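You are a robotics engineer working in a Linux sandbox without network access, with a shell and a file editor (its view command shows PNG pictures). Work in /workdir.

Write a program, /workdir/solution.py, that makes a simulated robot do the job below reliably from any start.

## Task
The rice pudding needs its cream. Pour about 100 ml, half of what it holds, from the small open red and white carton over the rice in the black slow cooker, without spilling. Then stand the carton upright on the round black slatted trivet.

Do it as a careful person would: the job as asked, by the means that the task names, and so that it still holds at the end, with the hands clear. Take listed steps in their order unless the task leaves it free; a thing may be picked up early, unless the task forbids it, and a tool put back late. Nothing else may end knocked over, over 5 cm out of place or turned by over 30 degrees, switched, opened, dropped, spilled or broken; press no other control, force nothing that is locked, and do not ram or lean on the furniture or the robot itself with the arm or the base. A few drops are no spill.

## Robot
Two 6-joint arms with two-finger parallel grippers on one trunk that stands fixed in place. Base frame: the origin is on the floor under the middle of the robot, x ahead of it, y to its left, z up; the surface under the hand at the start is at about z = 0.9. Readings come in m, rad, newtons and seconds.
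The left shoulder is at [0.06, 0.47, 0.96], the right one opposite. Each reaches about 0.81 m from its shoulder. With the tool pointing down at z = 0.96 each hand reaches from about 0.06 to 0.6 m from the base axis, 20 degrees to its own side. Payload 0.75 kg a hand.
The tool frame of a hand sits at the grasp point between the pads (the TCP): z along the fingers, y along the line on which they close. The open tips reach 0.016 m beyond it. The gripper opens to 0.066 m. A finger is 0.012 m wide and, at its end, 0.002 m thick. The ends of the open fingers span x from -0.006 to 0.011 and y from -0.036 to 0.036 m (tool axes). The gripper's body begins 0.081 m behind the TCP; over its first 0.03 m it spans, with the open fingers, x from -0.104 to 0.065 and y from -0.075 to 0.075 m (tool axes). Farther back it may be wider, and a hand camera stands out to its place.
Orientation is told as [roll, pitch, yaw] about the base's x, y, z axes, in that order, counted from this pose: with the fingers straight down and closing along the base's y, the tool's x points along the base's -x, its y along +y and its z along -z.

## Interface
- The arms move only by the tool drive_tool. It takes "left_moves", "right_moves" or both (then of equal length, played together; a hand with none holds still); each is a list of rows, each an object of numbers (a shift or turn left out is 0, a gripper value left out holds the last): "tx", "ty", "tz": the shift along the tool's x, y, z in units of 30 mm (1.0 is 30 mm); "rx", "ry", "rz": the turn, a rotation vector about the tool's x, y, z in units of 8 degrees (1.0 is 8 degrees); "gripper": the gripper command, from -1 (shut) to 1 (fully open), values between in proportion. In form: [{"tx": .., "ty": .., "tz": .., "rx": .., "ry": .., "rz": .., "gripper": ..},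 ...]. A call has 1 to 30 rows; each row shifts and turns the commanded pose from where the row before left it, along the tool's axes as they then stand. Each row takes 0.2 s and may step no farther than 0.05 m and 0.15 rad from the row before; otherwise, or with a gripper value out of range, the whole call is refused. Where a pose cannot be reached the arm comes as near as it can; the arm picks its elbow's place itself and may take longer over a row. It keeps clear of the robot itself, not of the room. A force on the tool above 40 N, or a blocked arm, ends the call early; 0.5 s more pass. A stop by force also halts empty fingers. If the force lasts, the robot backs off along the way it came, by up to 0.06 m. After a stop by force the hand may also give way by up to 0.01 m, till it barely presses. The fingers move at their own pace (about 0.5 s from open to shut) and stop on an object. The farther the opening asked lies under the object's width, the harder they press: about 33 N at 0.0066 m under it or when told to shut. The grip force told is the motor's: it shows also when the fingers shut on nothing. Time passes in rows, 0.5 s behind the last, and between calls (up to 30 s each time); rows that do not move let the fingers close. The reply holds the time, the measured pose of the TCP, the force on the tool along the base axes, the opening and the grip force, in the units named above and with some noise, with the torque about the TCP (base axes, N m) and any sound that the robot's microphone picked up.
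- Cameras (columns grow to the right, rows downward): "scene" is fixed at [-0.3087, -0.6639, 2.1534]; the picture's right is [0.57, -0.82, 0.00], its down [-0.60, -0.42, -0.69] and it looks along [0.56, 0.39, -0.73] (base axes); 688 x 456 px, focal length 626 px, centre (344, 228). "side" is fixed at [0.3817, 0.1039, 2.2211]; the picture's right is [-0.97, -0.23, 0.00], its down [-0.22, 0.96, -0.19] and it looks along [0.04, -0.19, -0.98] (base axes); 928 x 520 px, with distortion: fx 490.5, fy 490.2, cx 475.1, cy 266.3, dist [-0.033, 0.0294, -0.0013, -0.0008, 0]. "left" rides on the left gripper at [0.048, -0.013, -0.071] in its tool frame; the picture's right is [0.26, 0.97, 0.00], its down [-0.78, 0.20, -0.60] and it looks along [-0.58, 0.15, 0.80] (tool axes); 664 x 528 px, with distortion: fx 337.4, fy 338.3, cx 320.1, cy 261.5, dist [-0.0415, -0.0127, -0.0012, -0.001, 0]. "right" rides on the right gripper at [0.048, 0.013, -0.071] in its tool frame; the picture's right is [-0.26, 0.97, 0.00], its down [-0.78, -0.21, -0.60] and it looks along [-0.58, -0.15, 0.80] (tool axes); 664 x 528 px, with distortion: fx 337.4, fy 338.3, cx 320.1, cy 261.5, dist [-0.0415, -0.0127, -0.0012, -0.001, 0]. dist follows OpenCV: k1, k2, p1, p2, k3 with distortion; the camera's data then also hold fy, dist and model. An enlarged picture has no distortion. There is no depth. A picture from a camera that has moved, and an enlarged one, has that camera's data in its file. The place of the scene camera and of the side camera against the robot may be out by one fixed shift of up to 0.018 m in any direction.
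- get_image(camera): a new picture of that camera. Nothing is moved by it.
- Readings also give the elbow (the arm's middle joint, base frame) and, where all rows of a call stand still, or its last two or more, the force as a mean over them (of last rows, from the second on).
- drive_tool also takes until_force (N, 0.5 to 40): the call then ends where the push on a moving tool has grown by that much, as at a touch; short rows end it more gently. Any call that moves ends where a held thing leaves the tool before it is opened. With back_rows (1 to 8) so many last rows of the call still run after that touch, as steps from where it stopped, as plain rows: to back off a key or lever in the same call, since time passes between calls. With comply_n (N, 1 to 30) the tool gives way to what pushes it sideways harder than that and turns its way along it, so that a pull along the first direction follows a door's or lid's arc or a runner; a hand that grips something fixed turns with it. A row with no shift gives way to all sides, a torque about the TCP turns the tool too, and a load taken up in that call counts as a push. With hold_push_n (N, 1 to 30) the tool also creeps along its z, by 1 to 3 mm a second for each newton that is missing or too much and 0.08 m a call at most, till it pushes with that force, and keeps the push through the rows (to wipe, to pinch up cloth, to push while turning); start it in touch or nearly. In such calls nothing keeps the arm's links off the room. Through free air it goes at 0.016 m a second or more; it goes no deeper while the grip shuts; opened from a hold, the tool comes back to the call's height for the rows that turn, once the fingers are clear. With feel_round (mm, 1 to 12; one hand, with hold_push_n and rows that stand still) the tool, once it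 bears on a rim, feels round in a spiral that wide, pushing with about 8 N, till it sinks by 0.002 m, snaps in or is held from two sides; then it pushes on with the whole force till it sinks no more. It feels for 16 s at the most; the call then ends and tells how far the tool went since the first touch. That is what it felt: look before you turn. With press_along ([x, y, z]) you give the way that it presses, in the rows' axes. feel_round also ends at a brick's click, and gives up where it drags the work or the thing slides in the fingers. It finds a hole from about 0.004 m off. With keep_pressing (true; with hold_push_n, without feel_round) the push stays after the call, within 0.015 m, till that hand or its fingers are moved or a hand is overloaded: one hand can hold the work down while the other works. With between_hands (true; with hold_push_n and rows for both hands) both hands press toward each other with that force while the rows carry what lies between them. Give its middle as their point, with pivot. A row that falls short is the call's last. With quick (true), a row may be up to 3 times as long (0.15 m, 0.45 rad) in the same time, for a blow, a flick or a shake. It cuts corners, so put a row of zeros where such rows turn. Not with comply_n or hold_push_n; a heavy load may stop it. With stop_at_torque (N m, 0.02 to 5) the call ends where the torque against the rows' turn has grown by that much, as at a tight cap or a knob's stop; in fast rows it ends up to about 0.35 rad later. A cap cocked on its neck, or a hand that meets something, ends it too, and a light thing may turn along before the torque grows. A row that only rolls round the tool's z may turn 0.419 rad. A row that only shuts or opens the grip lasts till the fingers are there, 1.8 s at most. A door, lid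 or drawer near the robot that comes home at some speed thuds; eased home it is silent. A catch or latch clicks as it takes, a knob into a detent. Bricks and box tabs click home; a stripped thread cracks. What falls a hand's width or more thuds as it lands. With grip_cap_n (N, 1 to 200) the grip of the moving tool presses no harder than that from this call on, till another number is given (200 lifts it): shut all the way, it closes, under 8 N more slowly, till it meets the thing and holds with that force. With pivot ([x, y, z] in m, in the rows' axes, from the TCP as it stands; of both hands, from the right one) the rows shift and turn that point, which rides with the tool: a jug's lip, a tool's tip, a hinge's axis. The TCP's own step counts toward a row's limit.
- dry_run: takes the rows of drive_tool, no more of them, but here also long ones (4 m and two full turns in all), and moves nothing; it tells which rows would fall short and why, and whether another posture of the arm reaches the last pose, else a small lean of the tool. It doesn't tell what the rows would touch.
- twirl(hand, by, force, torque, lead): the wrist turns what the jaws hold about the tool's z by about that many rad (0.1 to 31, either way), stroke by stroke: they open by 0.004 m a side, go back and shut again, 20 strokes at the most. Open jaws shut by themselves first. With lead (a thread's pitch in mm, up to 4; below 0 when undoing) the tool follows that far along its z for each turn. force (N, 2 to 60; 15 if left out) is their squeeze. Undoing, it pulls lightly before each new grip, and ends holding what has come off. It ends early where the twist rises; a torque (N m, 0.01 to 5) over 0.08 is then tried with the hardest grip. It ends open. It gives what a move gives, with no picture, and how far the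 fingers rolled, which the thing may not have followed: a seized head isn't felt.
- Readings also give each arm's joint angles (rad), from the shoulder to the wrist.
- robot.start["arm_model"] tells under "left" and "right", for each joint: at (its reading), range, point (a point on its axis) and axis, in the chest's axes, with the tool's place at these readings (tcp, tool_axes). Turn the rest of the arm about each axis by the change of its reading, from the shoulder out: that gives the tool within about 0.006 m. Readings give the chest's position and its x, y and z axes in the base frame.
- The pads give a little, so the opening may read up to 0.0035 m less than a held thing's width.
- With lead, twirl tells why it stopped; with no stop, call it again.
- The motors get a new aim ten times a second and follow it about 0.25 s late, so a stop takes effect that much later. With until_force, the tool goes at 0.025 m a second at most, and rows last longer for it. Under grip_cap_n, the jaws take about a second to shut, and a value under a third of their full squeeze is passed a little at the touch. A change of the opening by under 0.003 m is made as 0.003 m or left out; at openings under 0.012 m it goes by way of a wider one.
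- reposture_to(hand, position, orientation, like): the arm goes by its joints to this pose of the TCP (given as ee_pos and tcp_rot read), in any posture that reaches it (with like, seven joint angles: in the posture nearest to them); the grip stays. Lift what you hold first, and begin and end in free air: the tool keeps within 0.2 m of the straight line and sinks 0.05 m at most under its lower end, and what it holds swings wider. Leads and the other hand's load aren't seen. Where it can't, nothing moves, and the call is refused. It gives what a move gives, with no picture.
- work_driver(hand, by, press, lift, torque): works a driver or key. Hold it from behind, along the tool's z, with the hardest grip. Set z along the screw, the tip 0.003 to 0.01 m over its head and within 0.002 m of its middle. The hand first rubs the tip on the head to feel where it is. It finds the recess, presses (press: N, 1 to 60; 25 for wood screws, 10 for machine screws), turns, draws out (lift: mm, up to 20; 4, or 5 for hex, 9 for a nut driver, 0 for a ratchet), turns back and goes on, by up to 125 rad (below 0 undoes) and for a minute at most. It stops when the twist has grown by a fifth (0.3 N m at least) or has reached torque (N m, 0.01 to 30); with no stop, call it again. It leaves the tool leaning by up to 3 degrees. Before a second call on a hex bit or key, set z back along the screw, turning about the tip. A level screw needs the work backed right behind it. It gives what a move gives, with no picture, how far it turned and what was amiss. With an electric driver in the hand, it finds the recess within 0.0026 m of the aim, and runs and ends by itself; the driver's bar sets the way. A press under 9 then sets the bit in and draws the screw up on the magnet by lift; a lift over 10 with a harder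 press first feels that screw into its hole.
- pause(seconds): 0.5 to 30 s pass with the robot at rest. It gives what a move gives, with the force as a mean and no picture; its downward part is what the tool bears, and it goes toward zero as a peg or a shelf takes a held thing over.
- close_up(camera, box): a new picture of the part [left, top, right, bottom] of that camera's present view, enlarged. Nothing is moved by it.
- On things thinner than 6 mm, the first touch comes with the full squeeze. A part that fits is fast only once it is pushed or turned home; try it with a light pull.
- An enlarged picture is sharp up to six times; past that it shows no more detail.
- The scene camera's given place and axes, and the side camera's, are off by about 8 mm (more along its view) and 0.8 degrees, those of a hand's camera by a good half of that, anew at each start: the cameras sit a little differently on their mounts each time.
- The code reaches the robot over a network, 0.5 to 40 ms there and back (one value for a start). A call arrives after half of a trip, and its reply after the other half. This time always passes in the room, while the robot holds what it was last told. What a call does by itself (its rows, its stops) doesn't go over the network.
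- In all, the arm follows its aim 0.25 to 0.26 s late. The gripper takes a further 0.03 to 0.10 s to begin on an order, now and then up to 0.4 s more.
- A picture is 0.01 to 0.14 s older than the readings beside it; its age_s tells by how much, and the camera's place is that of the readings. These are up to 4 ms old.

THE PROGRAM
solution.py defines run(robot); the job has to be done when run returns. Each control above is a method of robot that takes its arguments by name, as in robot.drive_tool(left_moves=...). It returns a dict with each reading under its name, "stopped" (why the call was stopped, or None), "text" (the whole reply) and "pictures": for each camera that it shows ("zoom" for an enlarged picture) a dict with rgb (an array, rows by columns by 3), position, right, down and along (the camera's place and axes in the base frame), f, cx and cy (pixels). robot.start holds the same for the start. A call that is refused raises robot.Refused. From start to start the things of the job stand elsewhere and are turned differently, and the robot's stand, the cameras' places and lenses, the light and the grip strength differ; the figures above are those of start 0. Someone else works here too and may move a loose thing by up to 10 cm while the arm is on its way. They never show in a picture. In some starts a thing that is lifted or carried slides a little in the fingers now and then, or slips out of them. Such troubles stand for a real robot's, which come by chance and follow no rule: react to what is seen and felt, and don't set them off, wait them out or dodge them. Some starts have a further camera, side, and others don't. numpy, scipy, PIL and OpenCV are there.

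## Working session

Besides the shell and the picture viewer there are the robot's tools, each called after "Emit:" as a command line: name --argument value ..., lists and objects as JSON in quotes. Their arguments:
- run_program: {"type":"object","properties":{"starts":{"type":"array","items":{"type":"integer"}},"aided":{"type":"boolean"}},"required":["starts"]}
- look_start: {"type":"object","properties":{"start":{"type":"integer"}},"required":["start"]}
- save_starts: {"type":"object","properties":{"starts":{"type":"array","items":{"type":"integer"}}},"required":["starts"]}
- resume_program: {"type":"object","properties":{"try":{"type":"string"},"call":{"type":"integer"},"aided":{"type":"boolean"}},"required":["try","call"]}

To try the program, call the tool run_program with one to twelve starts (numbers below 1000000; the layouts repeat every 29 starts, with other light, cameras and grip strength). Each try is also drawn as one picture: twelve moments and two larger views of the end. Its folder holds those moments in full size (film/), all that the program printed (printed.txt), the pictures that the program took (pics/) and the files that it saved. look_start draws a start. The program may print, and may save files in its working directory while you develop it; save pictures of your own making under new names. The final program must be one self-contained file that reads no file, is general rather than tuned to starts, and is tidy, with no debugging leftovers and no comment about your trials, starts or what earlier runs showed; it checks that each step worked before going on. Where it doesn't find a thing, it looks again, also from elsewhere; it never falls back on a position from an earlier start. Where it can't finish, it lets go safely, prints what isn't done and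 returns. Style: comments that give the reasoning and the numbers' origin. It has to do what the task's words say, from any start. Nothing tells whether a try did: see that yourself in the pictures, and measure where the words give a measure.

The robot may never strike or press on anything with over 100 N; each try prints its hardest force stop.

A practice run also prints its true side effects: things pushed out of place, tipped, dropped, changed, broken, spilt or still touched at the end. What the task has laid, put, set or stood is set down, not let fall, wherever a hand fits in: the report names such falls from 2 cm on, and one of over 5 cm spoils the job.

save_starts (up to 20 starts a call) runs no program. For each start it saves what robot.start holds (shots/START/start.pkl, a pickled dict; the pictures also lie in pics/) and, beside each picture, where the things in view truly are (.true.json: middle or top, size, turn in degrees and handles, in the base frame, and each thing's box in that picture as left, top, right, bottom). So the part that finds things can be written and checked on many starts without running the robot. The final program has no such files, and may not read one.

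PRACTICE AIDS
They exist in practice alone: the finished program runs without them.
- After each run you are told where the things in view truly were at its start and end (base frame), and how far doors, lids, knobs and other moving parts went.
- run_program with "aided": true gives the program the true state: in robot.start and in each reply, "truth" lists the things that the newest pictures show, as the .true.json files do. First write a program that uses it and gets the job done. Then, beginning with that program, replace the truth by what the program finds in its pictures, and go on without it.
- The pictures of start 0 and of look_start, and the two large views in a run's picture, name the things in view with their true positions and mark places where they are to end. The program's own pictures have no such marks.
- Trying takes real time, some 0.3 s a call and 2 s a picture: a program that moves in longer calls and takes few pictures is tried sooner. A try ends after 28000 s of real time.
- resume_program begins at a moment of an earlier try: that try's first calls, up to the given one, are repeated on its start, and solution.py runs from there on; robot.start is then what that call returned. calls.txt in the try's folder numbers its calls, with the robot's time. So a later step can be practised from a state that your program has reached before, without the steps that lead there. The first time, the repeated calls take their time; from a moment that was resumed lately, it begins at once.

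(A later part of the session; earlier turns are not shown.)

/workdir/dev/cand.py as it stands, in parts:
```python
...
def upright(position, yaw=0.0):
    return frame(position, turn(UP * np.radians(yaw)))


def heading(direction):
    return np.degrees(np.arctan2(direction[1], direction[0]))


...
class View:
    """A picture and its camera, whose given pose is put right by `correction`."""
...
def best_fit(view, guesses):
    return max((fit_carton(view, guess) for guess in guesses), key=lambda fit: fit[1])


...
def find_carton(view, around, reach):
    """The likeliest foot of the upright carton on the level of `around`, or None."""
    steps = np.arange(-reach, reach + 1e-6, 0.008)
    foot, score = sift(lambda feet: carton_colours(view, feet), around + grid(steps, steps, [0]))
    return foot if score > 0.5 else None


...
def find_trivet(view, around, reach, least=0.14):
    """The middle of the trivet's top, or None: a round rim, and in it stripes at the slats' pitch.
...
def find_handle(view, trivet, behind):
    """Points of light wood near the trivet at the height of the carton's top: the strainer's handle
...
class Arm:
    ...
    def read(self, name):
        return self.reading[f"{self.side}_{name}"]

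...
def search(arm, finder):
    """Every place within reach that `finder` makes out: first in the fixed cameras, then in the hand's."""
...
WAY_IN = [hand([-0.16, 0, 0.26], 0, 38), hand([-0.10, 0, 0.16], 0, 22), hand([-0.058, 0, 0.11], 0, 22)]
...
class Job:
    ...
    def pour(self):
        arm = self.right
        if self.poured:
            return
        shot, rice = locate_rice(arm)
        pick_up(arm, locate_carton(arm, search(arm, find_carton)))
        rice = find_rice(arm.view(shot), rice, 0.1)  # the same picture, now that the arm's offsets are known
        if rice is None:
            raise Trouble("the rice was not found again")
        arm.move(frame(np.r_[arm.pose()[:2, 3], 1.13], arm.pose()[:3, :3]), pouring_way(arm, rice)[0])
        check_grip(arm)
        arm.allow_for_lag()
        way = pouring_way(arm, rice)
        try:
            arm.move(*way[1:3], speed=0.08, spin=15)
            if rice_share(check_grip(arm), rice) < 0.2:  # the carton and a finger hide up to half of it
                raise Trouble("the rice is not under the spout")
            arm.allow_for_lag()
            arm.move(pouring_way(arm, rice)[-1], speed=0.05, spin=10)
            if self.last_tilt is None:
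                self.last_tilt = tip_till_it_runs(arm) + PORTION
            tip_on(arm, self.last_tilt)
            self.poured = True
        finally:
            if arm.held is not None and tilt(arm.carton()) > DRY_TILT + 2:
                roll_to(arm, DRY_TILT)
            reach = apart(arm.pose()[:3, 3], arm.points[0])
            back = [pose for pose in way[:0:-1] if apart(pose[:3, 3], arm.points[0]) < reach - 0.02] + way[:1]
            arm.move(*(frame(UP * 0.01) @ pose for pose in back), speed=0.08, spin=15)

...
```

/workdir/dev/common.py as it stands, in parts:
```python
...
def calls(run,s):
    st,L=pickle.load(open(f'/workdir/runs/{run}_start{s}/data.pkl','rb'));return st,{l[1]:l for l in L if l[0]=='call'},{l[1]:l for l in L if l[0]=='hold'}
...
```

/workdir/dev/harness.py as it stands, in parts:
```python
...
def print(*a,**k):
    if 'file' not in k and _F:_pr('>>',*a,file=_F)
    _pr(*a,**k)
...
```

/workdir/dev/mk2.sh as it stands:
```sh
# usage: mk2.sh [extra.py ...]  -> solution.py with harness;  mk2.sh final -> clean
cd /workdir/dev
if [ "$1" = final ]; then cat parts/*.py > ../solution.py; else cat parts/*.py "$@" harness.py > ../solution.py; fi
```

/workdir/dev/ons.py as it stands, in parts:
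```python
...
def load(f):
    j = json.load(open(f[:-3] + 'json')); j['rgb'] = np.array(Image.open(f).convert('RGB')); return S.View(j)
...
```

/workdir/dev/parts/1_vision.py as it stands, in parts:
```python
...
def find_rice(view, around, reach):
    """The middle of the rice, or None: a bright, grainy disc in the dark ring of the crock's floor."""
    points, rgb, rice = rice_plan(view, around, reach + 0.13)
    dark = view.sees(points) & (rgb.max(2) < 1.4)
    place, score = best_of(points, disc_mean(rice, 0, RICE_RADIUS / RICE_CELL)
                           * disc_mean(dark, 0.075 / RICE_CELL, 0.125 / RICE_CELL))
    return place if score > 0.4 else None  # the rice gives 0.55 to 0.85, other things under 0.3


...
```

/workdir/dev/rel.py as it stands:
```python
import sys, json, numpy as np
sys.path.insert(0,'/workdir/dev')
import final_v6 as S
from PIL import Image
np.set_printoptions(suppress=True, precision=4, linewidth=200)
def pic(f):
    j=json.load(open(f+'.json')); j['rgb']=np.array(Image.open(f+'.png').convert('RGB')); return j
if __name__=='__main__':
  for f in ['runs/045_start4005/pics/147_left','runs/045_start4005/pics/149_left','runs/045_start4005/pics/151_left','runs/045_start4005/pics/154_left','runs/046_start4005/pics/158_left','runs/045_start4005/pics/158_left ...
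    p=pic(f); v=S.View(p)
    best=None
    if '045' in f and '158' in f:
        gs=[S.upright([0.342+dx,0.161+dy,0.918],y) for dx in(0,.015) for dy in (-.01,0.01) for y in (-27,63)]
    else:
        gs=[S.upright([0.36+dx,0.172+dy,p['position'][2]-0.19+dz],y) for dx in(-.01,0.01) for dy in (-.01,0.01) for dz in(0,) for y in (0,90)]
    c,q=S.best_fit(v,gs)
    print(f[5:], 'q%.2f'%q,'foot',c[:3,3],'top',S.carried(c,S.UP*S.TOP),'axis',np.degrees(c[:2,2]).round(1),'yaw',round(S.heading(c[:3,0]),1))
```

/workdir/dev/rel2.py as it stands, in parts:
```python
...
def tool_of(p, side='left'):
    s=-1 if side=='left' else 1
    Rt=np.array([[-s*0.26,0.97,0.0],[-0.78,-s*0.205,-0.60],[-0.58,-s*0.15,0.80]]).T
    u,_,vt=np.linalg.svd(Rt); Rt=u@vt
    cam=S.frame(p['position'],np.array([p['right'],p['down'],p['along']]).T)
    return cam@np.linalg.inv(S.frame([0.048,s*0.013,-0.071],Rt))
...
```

```bash
cd /workdir/dev && python3 - <<'E'
p='parts/1_vision.py'
s=open(p).read()
old="    return place if score > 0.4 else None  # the rice gives 0.55 to 0.85, other things under 0.3\n"
assert old in s
s=s.replace(old,"    return place if score > 0.35 else None  # the rice gives 0.6 to 0.8, other things about 0.2\n")
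open(p,'w').write(s)
p='parts/5_run.py'
s=open(p).read()
old="rice) < 0.2:  # the carton and a finger hide up to half of it"
assert old in s
s=s.replace(old,"rice) < 0.15:  # a finger hides up to two thirds of it")
open(p,'w').write(s)
E
cat parts/*.py > cand.py; sed -n '/^def find_trivet/,/^# ----.* arms/p' cand.py
```

```text
def find_trivet(view, around, reach, least=0.14):
    """The middle of the trivet's top, or None: a round rim, and in it stripes at the slats' pitch.
    Stripes times rim score about 0.35 where it is seen whole, and up to 0.1 on other things."""
    cell = 0.003
    points, rgb = view.plan(np.r_[around[:2], TRIVET_TOP], reach + TRIVET_RADIUS, cell)
    blue = np.log(rgb[..., 2] + 8)  # grey slats stand out best from brown wood in blue
    contrast = np.clip((blue - cv2.GaussianBlur(blue, (0, 0), 0.01 / cell)) / 0.15, -1, 1) * view.sees(points)
    power = np.zeros(blue.shape)
    for way in np.radians(np.arange(0, 180, 10)):
        phase = points[..., :2] @ [np.cos(way), np.sin(way)] * 2 * np.pi / SLAT_PITCH
        wave = [cv2.GaussianBlur(contrast * f(phase), (0, 0), 0.016 / cell) for f in (np.cos, np.sin)]
        power = np.maximum(power, disc_mean(np.hypot(*wave) ** 2, 0, 0.08 / cell))
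    place, stripes = best_of(points, np.sqrt(power))

    # The stripes give the middle only roughly where a part is hidden; the rim gives it exactly.
    outer, inner = ring(TRIVET_RADIUS, 0, 60), ring(TRIVET_RADIUS - TRIVET_RIM, 0, 60)
    rim, tangents = joined([(outer[0], -outer[1]), inner])
    x = np.zeros(2)
    for blur, spread in ((0.003, 0.015), (0.001, 0.002)):
        def score_rim(shifts):
            middles = place + np.c_[shifts, np.zeros(len(shifts))]
            return support(view.steps(middles[:, None] + rim, tangents, blur * view.pixels_per_m(place))[..., 2], 0.03)

        x, roundness = climb(score_rim, x, [spread] * 2)
    place = place + np.r_[x, 0]
    return place if stripes * roundness > least and view.sees(place + rim).all() else None


def find_handle(view, trivet, behind):
    """Points of light wood near the trivet at the height of the carton's top: the strainer's handle
    reaches out there, from further back than x = behind. The counter is of the same hue, but half as
    bright, and the wooden floor and the carton's shaded wall lie nearer."""
    points, rgb = view.plan(np.r_[trivet[:2], TRIVET_TOP + SPOUT_TOP], 0.2, 0.002)
    r, g, b = np.moveaxis(rgb, -1, 0)
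    wood = (r > 1.5 * np.median(r[view.sees(points)])) & (r - b > 0.2 * r) & (r - g < 3 * (g - b))
    _, patches = cv2.connectedComponents(cv2.morphologyEx(wood.astype(np.uint8), cv2.MORPH_OPEN, np.ones((5, 5))))
    rooted = patches[points[..., 0] > behind]
    return points[np.isin(patches, rooted[rooted > 0])]


def below_lip(view, carton):
    """Which 0.5 mm squares are light in a window some 0.02 m wide just under the lip of the tipped carton.
    The crock behind is black, and the carton's top, being red, is dark in green."""
    axis = carton[:3, 2]
    down = unit(axis * axis[2] - UP)
    lip = carried(carton, UP * SPOUT_TOP) + SPOUT_RADIUS * down
    out, drop = np.meshgrid(np.arange(-0.013, 0.009, 0.0005), np.arange(0.007, 0.027, 0.0005))
    light = view.sample(view.rgb, lip + out[..., None] * axis + drop[..., None] * down)[..., 1] > 90
    return cv2.morphologyEx(light.astype(np.uint8), cv2.MORPH_OPEN, np.ones((3, 3))) > 0  # drops thin glints


# -------------------------------------------------------------------------------------- arms
```

```bash
cd /workdir/dev && cat > audit.py <<'E'
import sys, glob, json, numpy as np, cv2
import cand as S
from rel import pic
from rel2 import tool_of
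sc=[]; bo=S.best_of; cl=S.climb
def spy(p,s): r=bo(p,s); sc.append(r[1]); return r
def spy2(*a,**k): r=cl(*a,**k); sc.append(r[1]); return r
S.best_of=spy; S.climb=spy2
seen=set(); T=[]; W=[]; Q=[]
for d in sorted(glob.glob('/workdir/runs/*_start*'),reverse=True):
    run,n=d.split('/')[-1].split('_start')
    if int(run)<17 or n in seen or not glob.glob(d+'/calls.txt'): continue
    fs=[f[:-5] for f in sorted(glob.glob(d+'/pics/*_right.json')) if '/000_' not in f]
    if len(fs)<30: continue
    seen.add(n); Ts=[tool_of(json.load(open(f+'.json')),'right') for f in fs]
    pitch=[np.degrees(np.arcsin(-t[2,2])) for t in Ts]
    look=[i for i,t in enumerate(Ts) if i>25 and abs(t[2,3]-1.22)<.04 and 22<pitch[i]<34 and 70<S.heading(t[:3,2])<110 and t[0,3]>.33]
    if look:
        for tag,i in (('first',look[0]),('last',look[-1])):
            v=S.View(pic(fs[i])); around=np.array([.35,Ts[i][1,3]+.33,.918]); sc.clear(); p=S.find_trivet(v,around,0.15,least=0)
            h=S.find_handle(v,p,0.44) if p is not None else []
            T.append((tag,n,sc[0]*sc[-1],len(h),h[:,0].min() if len(h) else np.nan, p[1] if p is not None else np.nan))
    pour=[i for i,t in enumerate(Ts) if abs(t[2,1])>0.95 and t[0,3]>.55]
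    if len(pour)>14:
        im=pic(fs[pour[-8]])['rgb'][60:260,10:110].astype(float); W.append((np.percentile(im[...,1],97),np.median(im[...,1]),n))
    # a carton sighting from the first stop of the way in
    i=next((i for i,t in enumerate(Ts) if abs(t[2,3]-1.06)<.025 and 16<pitch[i]<28),None)
    if i is not None:
        v=S.View(pic(fs[i])); guess=Ts[i]@np.linalg.inv(S.WAY_IN[1]); foot=S.find_carton(v,np.r_[guess[:2,3],.9],0.06)
        g=[guess@S.upright(0,y) for y in (0,90)]+([S.upright(foot,y) for y in (0,90)] if foot is not None else [])
        Q.append((S.best_fit(v,g)[1],foot is not None,n))
for tag in ('first','last'):
    a=[t for t in T if t[0]==tag]; a.sort(key=lambda t:t[2]); print('trivet',tag,len(a),np.percentile([t[2] for t in a],[0,5,50]).round(2),[(t[1],round(float(t[2]),2)) for t in a[:4]])
a=[t for t in T if t[0]=='first']; a.sort(key=lambda t:t[3]); print('handle',[(t[1],t[3],round(float(t[4]),3),round(float(t[5]),2)) for t in a[:8]], 'tip x',np.nanpercentile([t[4] for t in a],[0,5,50,95,100]).round(3))
W.sort(); print('stream green',len(W),W[:4],'background',sorted(w[1] for w in W)[-4:])
Q.sort(); print('carton q',len(Q),[(round(float(q),2),n) for q,_,n in Q[:5]],'colour misses',sum(not q[1] for q in Q))
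E
time python3 audit.py
```

```text
trivet first 76 [0.11 0.15 0.26] [('1032', 0.11), ('2018', 0.11), ('2024', 0.13), ('5011', 0.13)]
trivet last 76 [0.09 0.12 0.18] [('5011', 0.09), ('1032', 0.1), ('2018', 0.1), ('2024', 0.1)]
handle [('2023', 546, 0.394, 0.18), ('5010', 577, 0.398, 0.2), ('2002', 585, 0.414, 0.24), ('1031', 608, 0.407, 0.18), ('2009', 626, 0.401, 0.19), ('1016', 640, 0.415, 0.25), ('4003', 673, 0.411, 0.25), ('5004', 681, 0.412, 0.19)] tip x [0.386 0.393 0.407 0.417 0.419]
stream green 91 [(np.float64(19.0), np.float64(13.0), '2001'), (np.float64(108.0), np.float64(13.0), '5002'), (np.float64(110.0), np.float64(10.0), '2024'), (np.float64(110.0), np.float64(15.0), '2011')] background [np.float64(23.0), np.float64(24.0), np.float64(24.0), np.float64(28.0)]
carton q 92 [(0.17, '1007'), (0.23, '2022'), (0.25, '2109'), (0.48, '5009'), (0.49, '3037')] colour misses 1
real	1m33.770s
user	1m30.965s
sys	0m1.856s
```

```bash
cd /workdir && python3 - <<'E'
import glob,re,numpy as np
L=[];Wt=[];Q=[];WQ=[]
for f in sorted(glob.glob('runs/*/log.txt')):
    if int(f[5:8])<17: continue
    lines=open(f).read().split('\n'); first=True
    for i,l in enumerate(lines):
        m=re.search(r'find_trivet ([\d.]+) x ([\d.]+)',l)
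        if m and ' r n' in lines[i-1] and ' 1.23' in lines[i-1]: L.append((round(float(m[1])*float(m[2]),2),f[5:-8]))
        elif m and i+1<len(lines) and 'watch' in lines[i+1]: Wt.append((round(float(m[1])*float(m[2]),2),f[5:-8]))
        m=re.search(r'sight q([\d.]+)',l)
        if m: Q.append((float(m[1]),f[5:-8]))
        m=re.search(r'watch q([\d.]+)',l)
        if m: WQ.append((float(m[1]),f[5:-8]))
for n,a in (('lookout',L),('watch trivet',Wt),('sight',Q),('watch q',WQ)):
    a.sort(); print(n,len(a),a[:6],'median',a[len(a)//2][0] if a else None)
E
ls runs/*start1032 runs/*start2018 -d; grep -h "find_trivet\|watch" runs/*start1032/log.txt | head -20
python3 - <<'E'
import sys,glob,json,numpy as np,cv2
sys.path.insert(0,'/workdir/dev')
import cand as S
from rel2 import tool_of
tiles=[];t2=[]
for n in ('2001','5002','2024','2011'):
    d=sorted(glob.glob(f'/workdir/runs/*_start{n}'))[-1]
    fs=[f[:-5] for f in sorted(glob.glob(d+'/pics/*_right.json')) if '/000_' not in f]
    Ts=[tool_of(json.load(open(f+'.json')),'right') for f in fs]
    pour=[i for i,t in enumerate(Ts) if abs(t[2,1])>0.95 and t[0,3]>.55]
    im=cv2.imread(fs[pour[-8]]+'.png'); g=im[:,:140,1]; print(n,'stream median green',np.median(g[40:300][g[40:300]>60]))
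    tiles.append(cv2.resize(im,(398,317),interpolation=cv2.INTER_AREA))
for n in ('1032','2018','2024','5011'):
    d=sorted(glob.glob(f'/workdir/runs/*_start{n}'))[-1]
    fs=[f[:-5] for f in sorted(glob.glob(d+'/pics/*_right.json')) if '/000_' not in f]
    Ts=[tool_of(json.load(open(f+'.json')),'right') for f in fs]
    look=[i for i,t in enumerate(Ts) if i>25 and abs(t[2,3]-1.22)<.04 and 22<np.degrees(np.arcsin(-t[2,2]))<34 and 70<S.heading(t[:3,2])<110 and t[0,3]>.33]
    t2.append(cv2.resize(cv2.imread(fs[look[0]]+'.png'),(398,317),interpolation=cv2.INTER_AREA))
cv2.imwrite('/workdir/dev/a.png',np.vstack([np.hstack(tiles),np.hstack(t2)]))
E
```

```text
lookout 35 [(0.19, '019_start1016'), (0.23, '021_start1016'), (0.25, '021_start1018'), (0.3, '019_start1018'), (0.31, '018_start1021'), (0.31, '018_start1021')] median 0.34
watch trivet 82 [(0.1, '019_start1014'), (0.1, '021_start1007'), (0.12, '020_start1027'), (0.13, '019_start1015'), (0.13, '019_start1016'), (0.13, '021_start1015')] median 0.22
sight 439 [(0.19, '021_start1015'), (0.19, '021_start1015'), (0.2, '021_start1015'), (0.2, '021_start1015'), (0.2, '021_start1015'), (0.36, '021_start1015')] median 0.62
watch q 117 [(0.51, '020_start1029'), (0.55, '020_start1029'), (0.55, '021_start1007'), (0.56, '017_start1014'), (0.56, '021_start1007'), (0.57, '017_start1022')] median 0.61
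runs/020_start1032
runs/037_start2018
runs/038_start2018
       find_trivet 0.54 x 0.79 [0.39  0.163 0.918]
       find_trivet 0.54 x 0.75 [0.39  0.163 0.918]
       find_trivet 0.49 x 0.66 [0.342 0.137 0.918]
       find_trivet 0.50 x 0.64 [0.342 0.138 0.918]
       find_trivet 0.31 x 0.50 [0.343 0.14  0.918]
143    watch q0.63 [ 0.365 -0.008  0.94 ] to trivet [-21. 149.] True handle 958 [0.39  0.188 1.051]
       find_trivet 0.39 x 0.63 [0.343 0.14  0.918]
146    watch q0.63 [0.343 0.133 0.946] to trivet [0. 7.] True handle 958 [0.39  0.188 1.051]
       find_trivet 0.39 x 0.60 [0.343 0.14  0.918]
149    watch q0.61 [0.35  0.134 0.946] to trivet [-7.  5.] True handle 958 [0.39  0.188 1.051]
       find_trivet 0.35 x 0.64 [0.342 0.139 0.918]
161    watch q0.67 [0.351 0.132 0.922] to trivet [-9.  8.] True handle 958 [0.39  0.188 1.051]Traceback (most recent call last):
  File "<stdin>", line 11, in <module>
IndexError: list index out of range
```

View /workdir/dev/a.png

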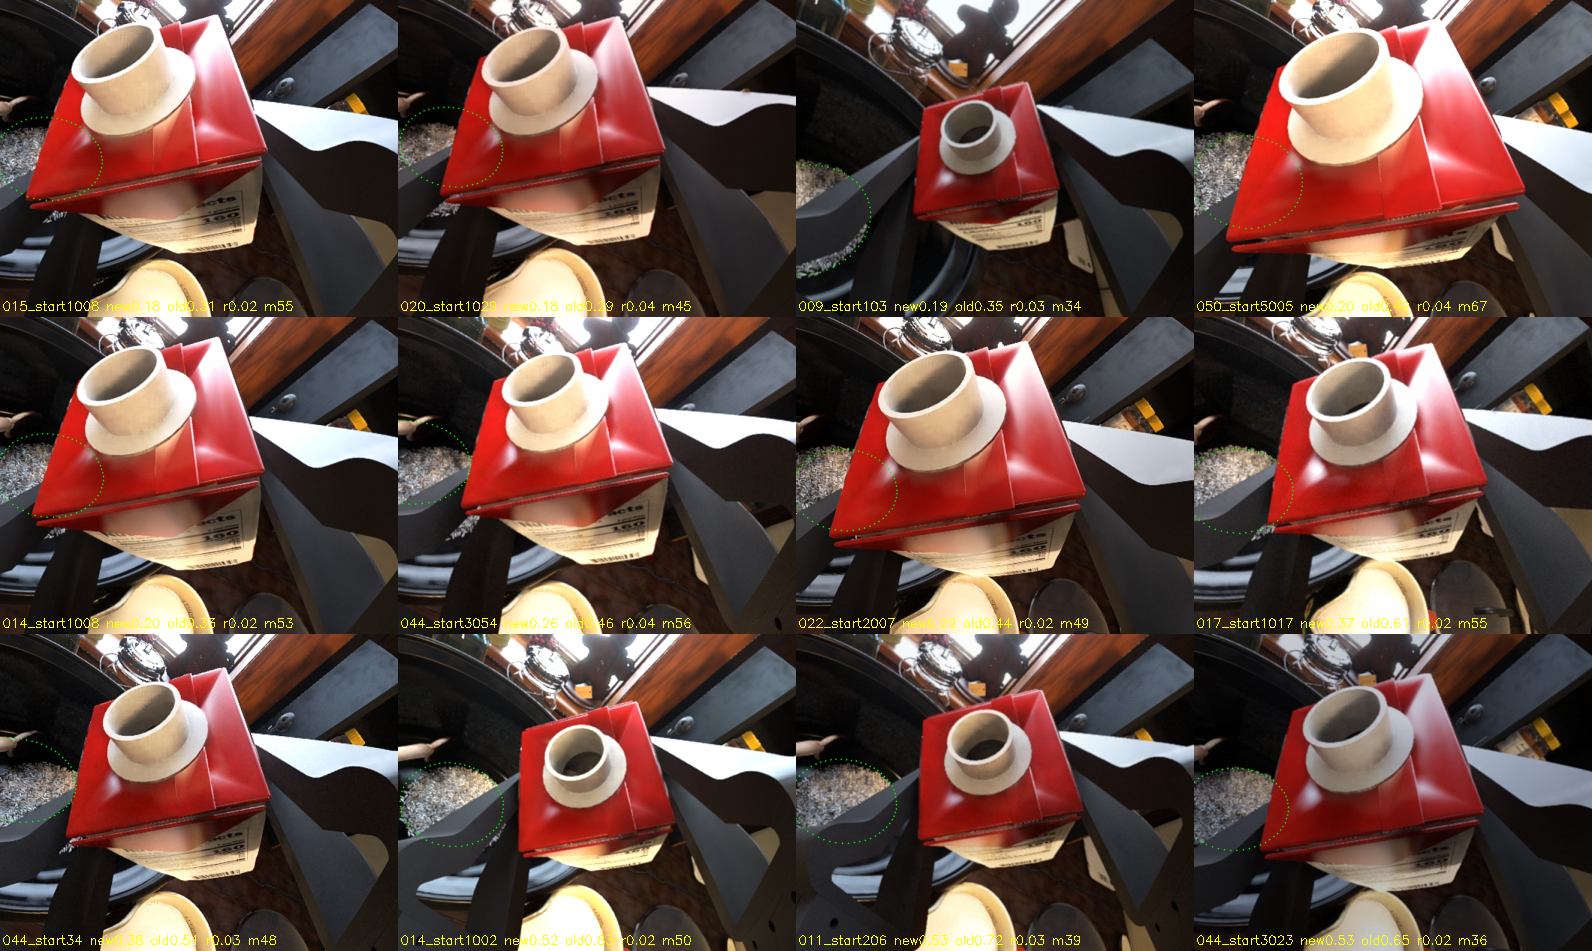

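```bash
cd /workdir && grep -h ">>\|sight q0.[123]" runs/021_start1015/log.txt | cut -c1-150 | head -12; tail -25 runs/021_start1015/solution.py | head -5; python3 - <<'E'
import sys,glob,json,numpy as np,cv2
sys.path.insert(0,'/workdir/dev')
from rel2 import tool_of
res=[];seen=set()
for d in sorted(glob.glob('/workdir/runs/*_start*'),reverse=True):
    run,n=d.split('/')[-1].split('_start')
    fs=[f[:-5] for f in sorted(glob.glob(d+'/pics/*_right.json')) if '/000_' not in f]
    if int(run)<17 or n in seen or len(fs)<30: continue
    Ts=[tool_of(json.load(open(f+'.json')),'right') for f in fs]
    pour=[i for i,t in enumerate(Ts) if abs(t[2,1])>0.95 and t[0,3]>.55]
    if len(pour)<15: continue
    seen.add(n); im=cv2.imread(fs[pour[-8]]+'.png'); g=im[30:300,40:130,1]
    res.append((float(np.median(g.max(0))),n,fs[pour[-8]]))
res.sort(); print(len(res),[(r[0],r[1]) for r in res[:8]],res[len(res)//2][0])
t=[]
for r in res[:4]:
    im=cv2.imread(r[2]+'.png'); m=im.copy(); m[im[...,1]<=90]=0
    t.append(np.vstack([cv2.resize(x,(398,317),interpolation=cv2.INTER_AREA) for x in (im,m)]))
cv2.imwrite('/workdir/dev/b.png',np.hstack(t))
E
```

```text
>> BEFORE 0.103 2 [-0.002 -0.109  0.104] 0.0541
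>> LOOSE 0.103 10 [-0.009 -0.116  0.072] 0.0591
>> SHUT 0.103 22 [-0.006 -0.108  0.074] 0.0124
>> While standing the carton on the trivet: the left arm stopped: stopped in row 6 (left hand): the held thing left the tool; the commanded pose is no
>> While clearing the hands: the carton is not in the left hand.
134    sight q0.20 None off [-0.  -0.3  0.7 -0.9  1.1 -0.6] cam [-6.9 -2.6  4.6]
137    sight q0.20 None off [-0.  -0.3  0.7 -0.9  1.1 -0.6] cam [-6.9 -2.6  4.6]
140    sight q0.36 None off [-0.  -0.3  0.7 -0.9  1.1 -0.6] cam [-6.9 -2.6  4.6]
>> While standing the carton on the trivet: the carton was not found standing within reach.
151    sight q0.20 None off [-0.  -0.3  0.7 -0.9  1.1 -0.6] cam [-6.9 -2.6  4.6]
154    sight q0.19 None off [-0.  -0.3  0.7 -0.9  1.1 -0.6] cam [-6.9 -2.6  4.6]
157    sight q0.19 None off [-0.  -0.3  0.7 -0.9  1.1 -0.6] cam [-6.9 -2.6  4.6]
    r=_bl(*a);log('       wet',r.sum()/4);return r
_bo=best_of;_SC=[]
def best_of(*a):
    r=_bo(*a);_SC.append(r[1]);return r
_ft=find_trivet
91 [(155.5, '2101'), (160.0, '4003'), (162.0, '3023'), (167.5, '2006'), (169.0, '2011'), (170.0, '2012'), (170.0, '24'), (171.0, '5002')] 211.5
```

View /workdir/dev/b.png

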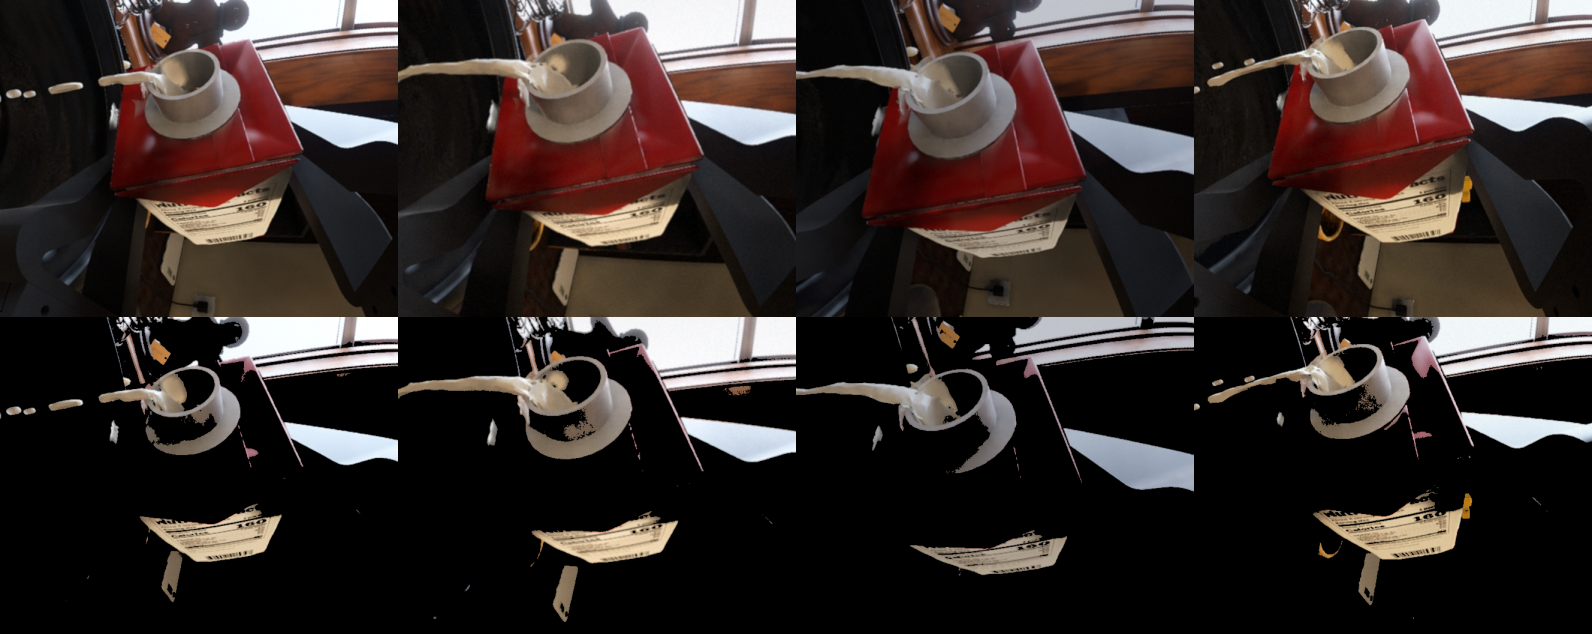

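```bash
cd /workdir && sh dev/mk2.sh final && cp solution.py dev/final_v8.py && cp -r dev/parts dev/parts_v8 && awk 'length>120' solution.py | wc -l; diff dev/final_v7.py solution.py; rm dev/rplans.pkl
```

```text
0
25a26
> RICE_CELL = 0.002  # of the plans that it is looked for in: a grain's width
330,334c331,340
< def like_rice(rgb):
<     """Where a plan of 2 mm cells is bright and grainy."""
<     light = np.sqrt(rgb.min(2) / 255)
<     smooth = cv2.GaussianBlur(light, (0, 0), 2)
<     return (smooth > 0.42) & (cv2.GaussianBlur(np.abs(light - smooth), (0, 0), 3) > 0.008)
---
> def rice_plan(view, middle, reach):
>     """A plan on the rice's level: points, their colours against the picture's median, and which look like rice.
> 
>     Rice is 2 to 4 times as bright as that median. Its grain varies both ways, where a glint or an edge
>     varies only one way and milk not at all; the smaller eigenvalue of the slopes tells them apart.
>     """
>     points, rgb = view.plan(np.r_[middle[:2], RICE_LEVEL], reach, RICE_CELL)
>     rgb /= max(np.median(view.rgb), 1)
>     light = np.sqrt(rgb.min(2))
>     return points, rgb, (cv2.GaussianBlur(light, (0, 0), 2) ** 2 > 1.4) & (cv2.cornerMinEigenVal(light, 5) > 0.002)
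338,344c344,349
<     """The middle of the rice, or None: a bright, grainy disc in a ring of black."""
<     cell = 0.002
<     points, rgb = view.plan(np.r_[around[:2], RICE_LEVEL], reach + 0.13, cell)
<     black = view.sees(points) & (rgb.max(2) < 70) & (rgb[..., 0] - rgb[..., 2] < 12)
<     place, score = best_of(points, disc_mean(like_rice(rgb), 0, RICE_RADIUS / cell)
<                            * disc_mean(black, 0.075 / cell, 0.125 / cell))
<     return place if score > 0.3 else None  # the rice gives 0.4 to 0.75
---
>     """The middle of the rice, or None: a bright, grainy disc in the dark ring of the crock's floor."""
>     points, rgb, rice = rice_plan(view, around, reach + 0.13)
>     dark = view.sees(points) & (rgb.max(2) < 1.4)
>     place, score = best_of(points, disc_mean(rice, 0, RICE_RADIUS / RICE_CELL)
>                            * disc_mean(dark, 0.075 / RICE_CELL, 0.125 / RICE_CELL))
>     return place if score > 0.35 else None  # the rice gives 0.6 to 0.8, other things about 0.2
348,350c353,356
<     """How much of the rice's disc round this middle shows rice."""
<     points, rgb = view.plan(middle, RICE_RADIUS, 0.002)
<     return like_rice(rgb)[apart(points, middle) < RICE_RADIUS].mean()
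---
>     """How much of the rice's disc round this middle shows rice, leaving out what the red carton hides."""
>     points, rgb, rice = rice_plan(view, middle, RICE_RADIUS)
>     free = (apart(points, middle) < RICE_RADIUS) & view.sees(points) & (rgb[..., 0] < 2 * rgb[..., 1] + 0.2)
>     return rice[free].sum() / max(free.sum(), 1)
940c946
<             if rice_share(check_grip(arm), rice) < 0.2:  # the carton and a finger hide up to half of it
---
>             if rice_share(check_grip(arm), rice) < 0.15:  # a finger hides up to two thirds of it
```

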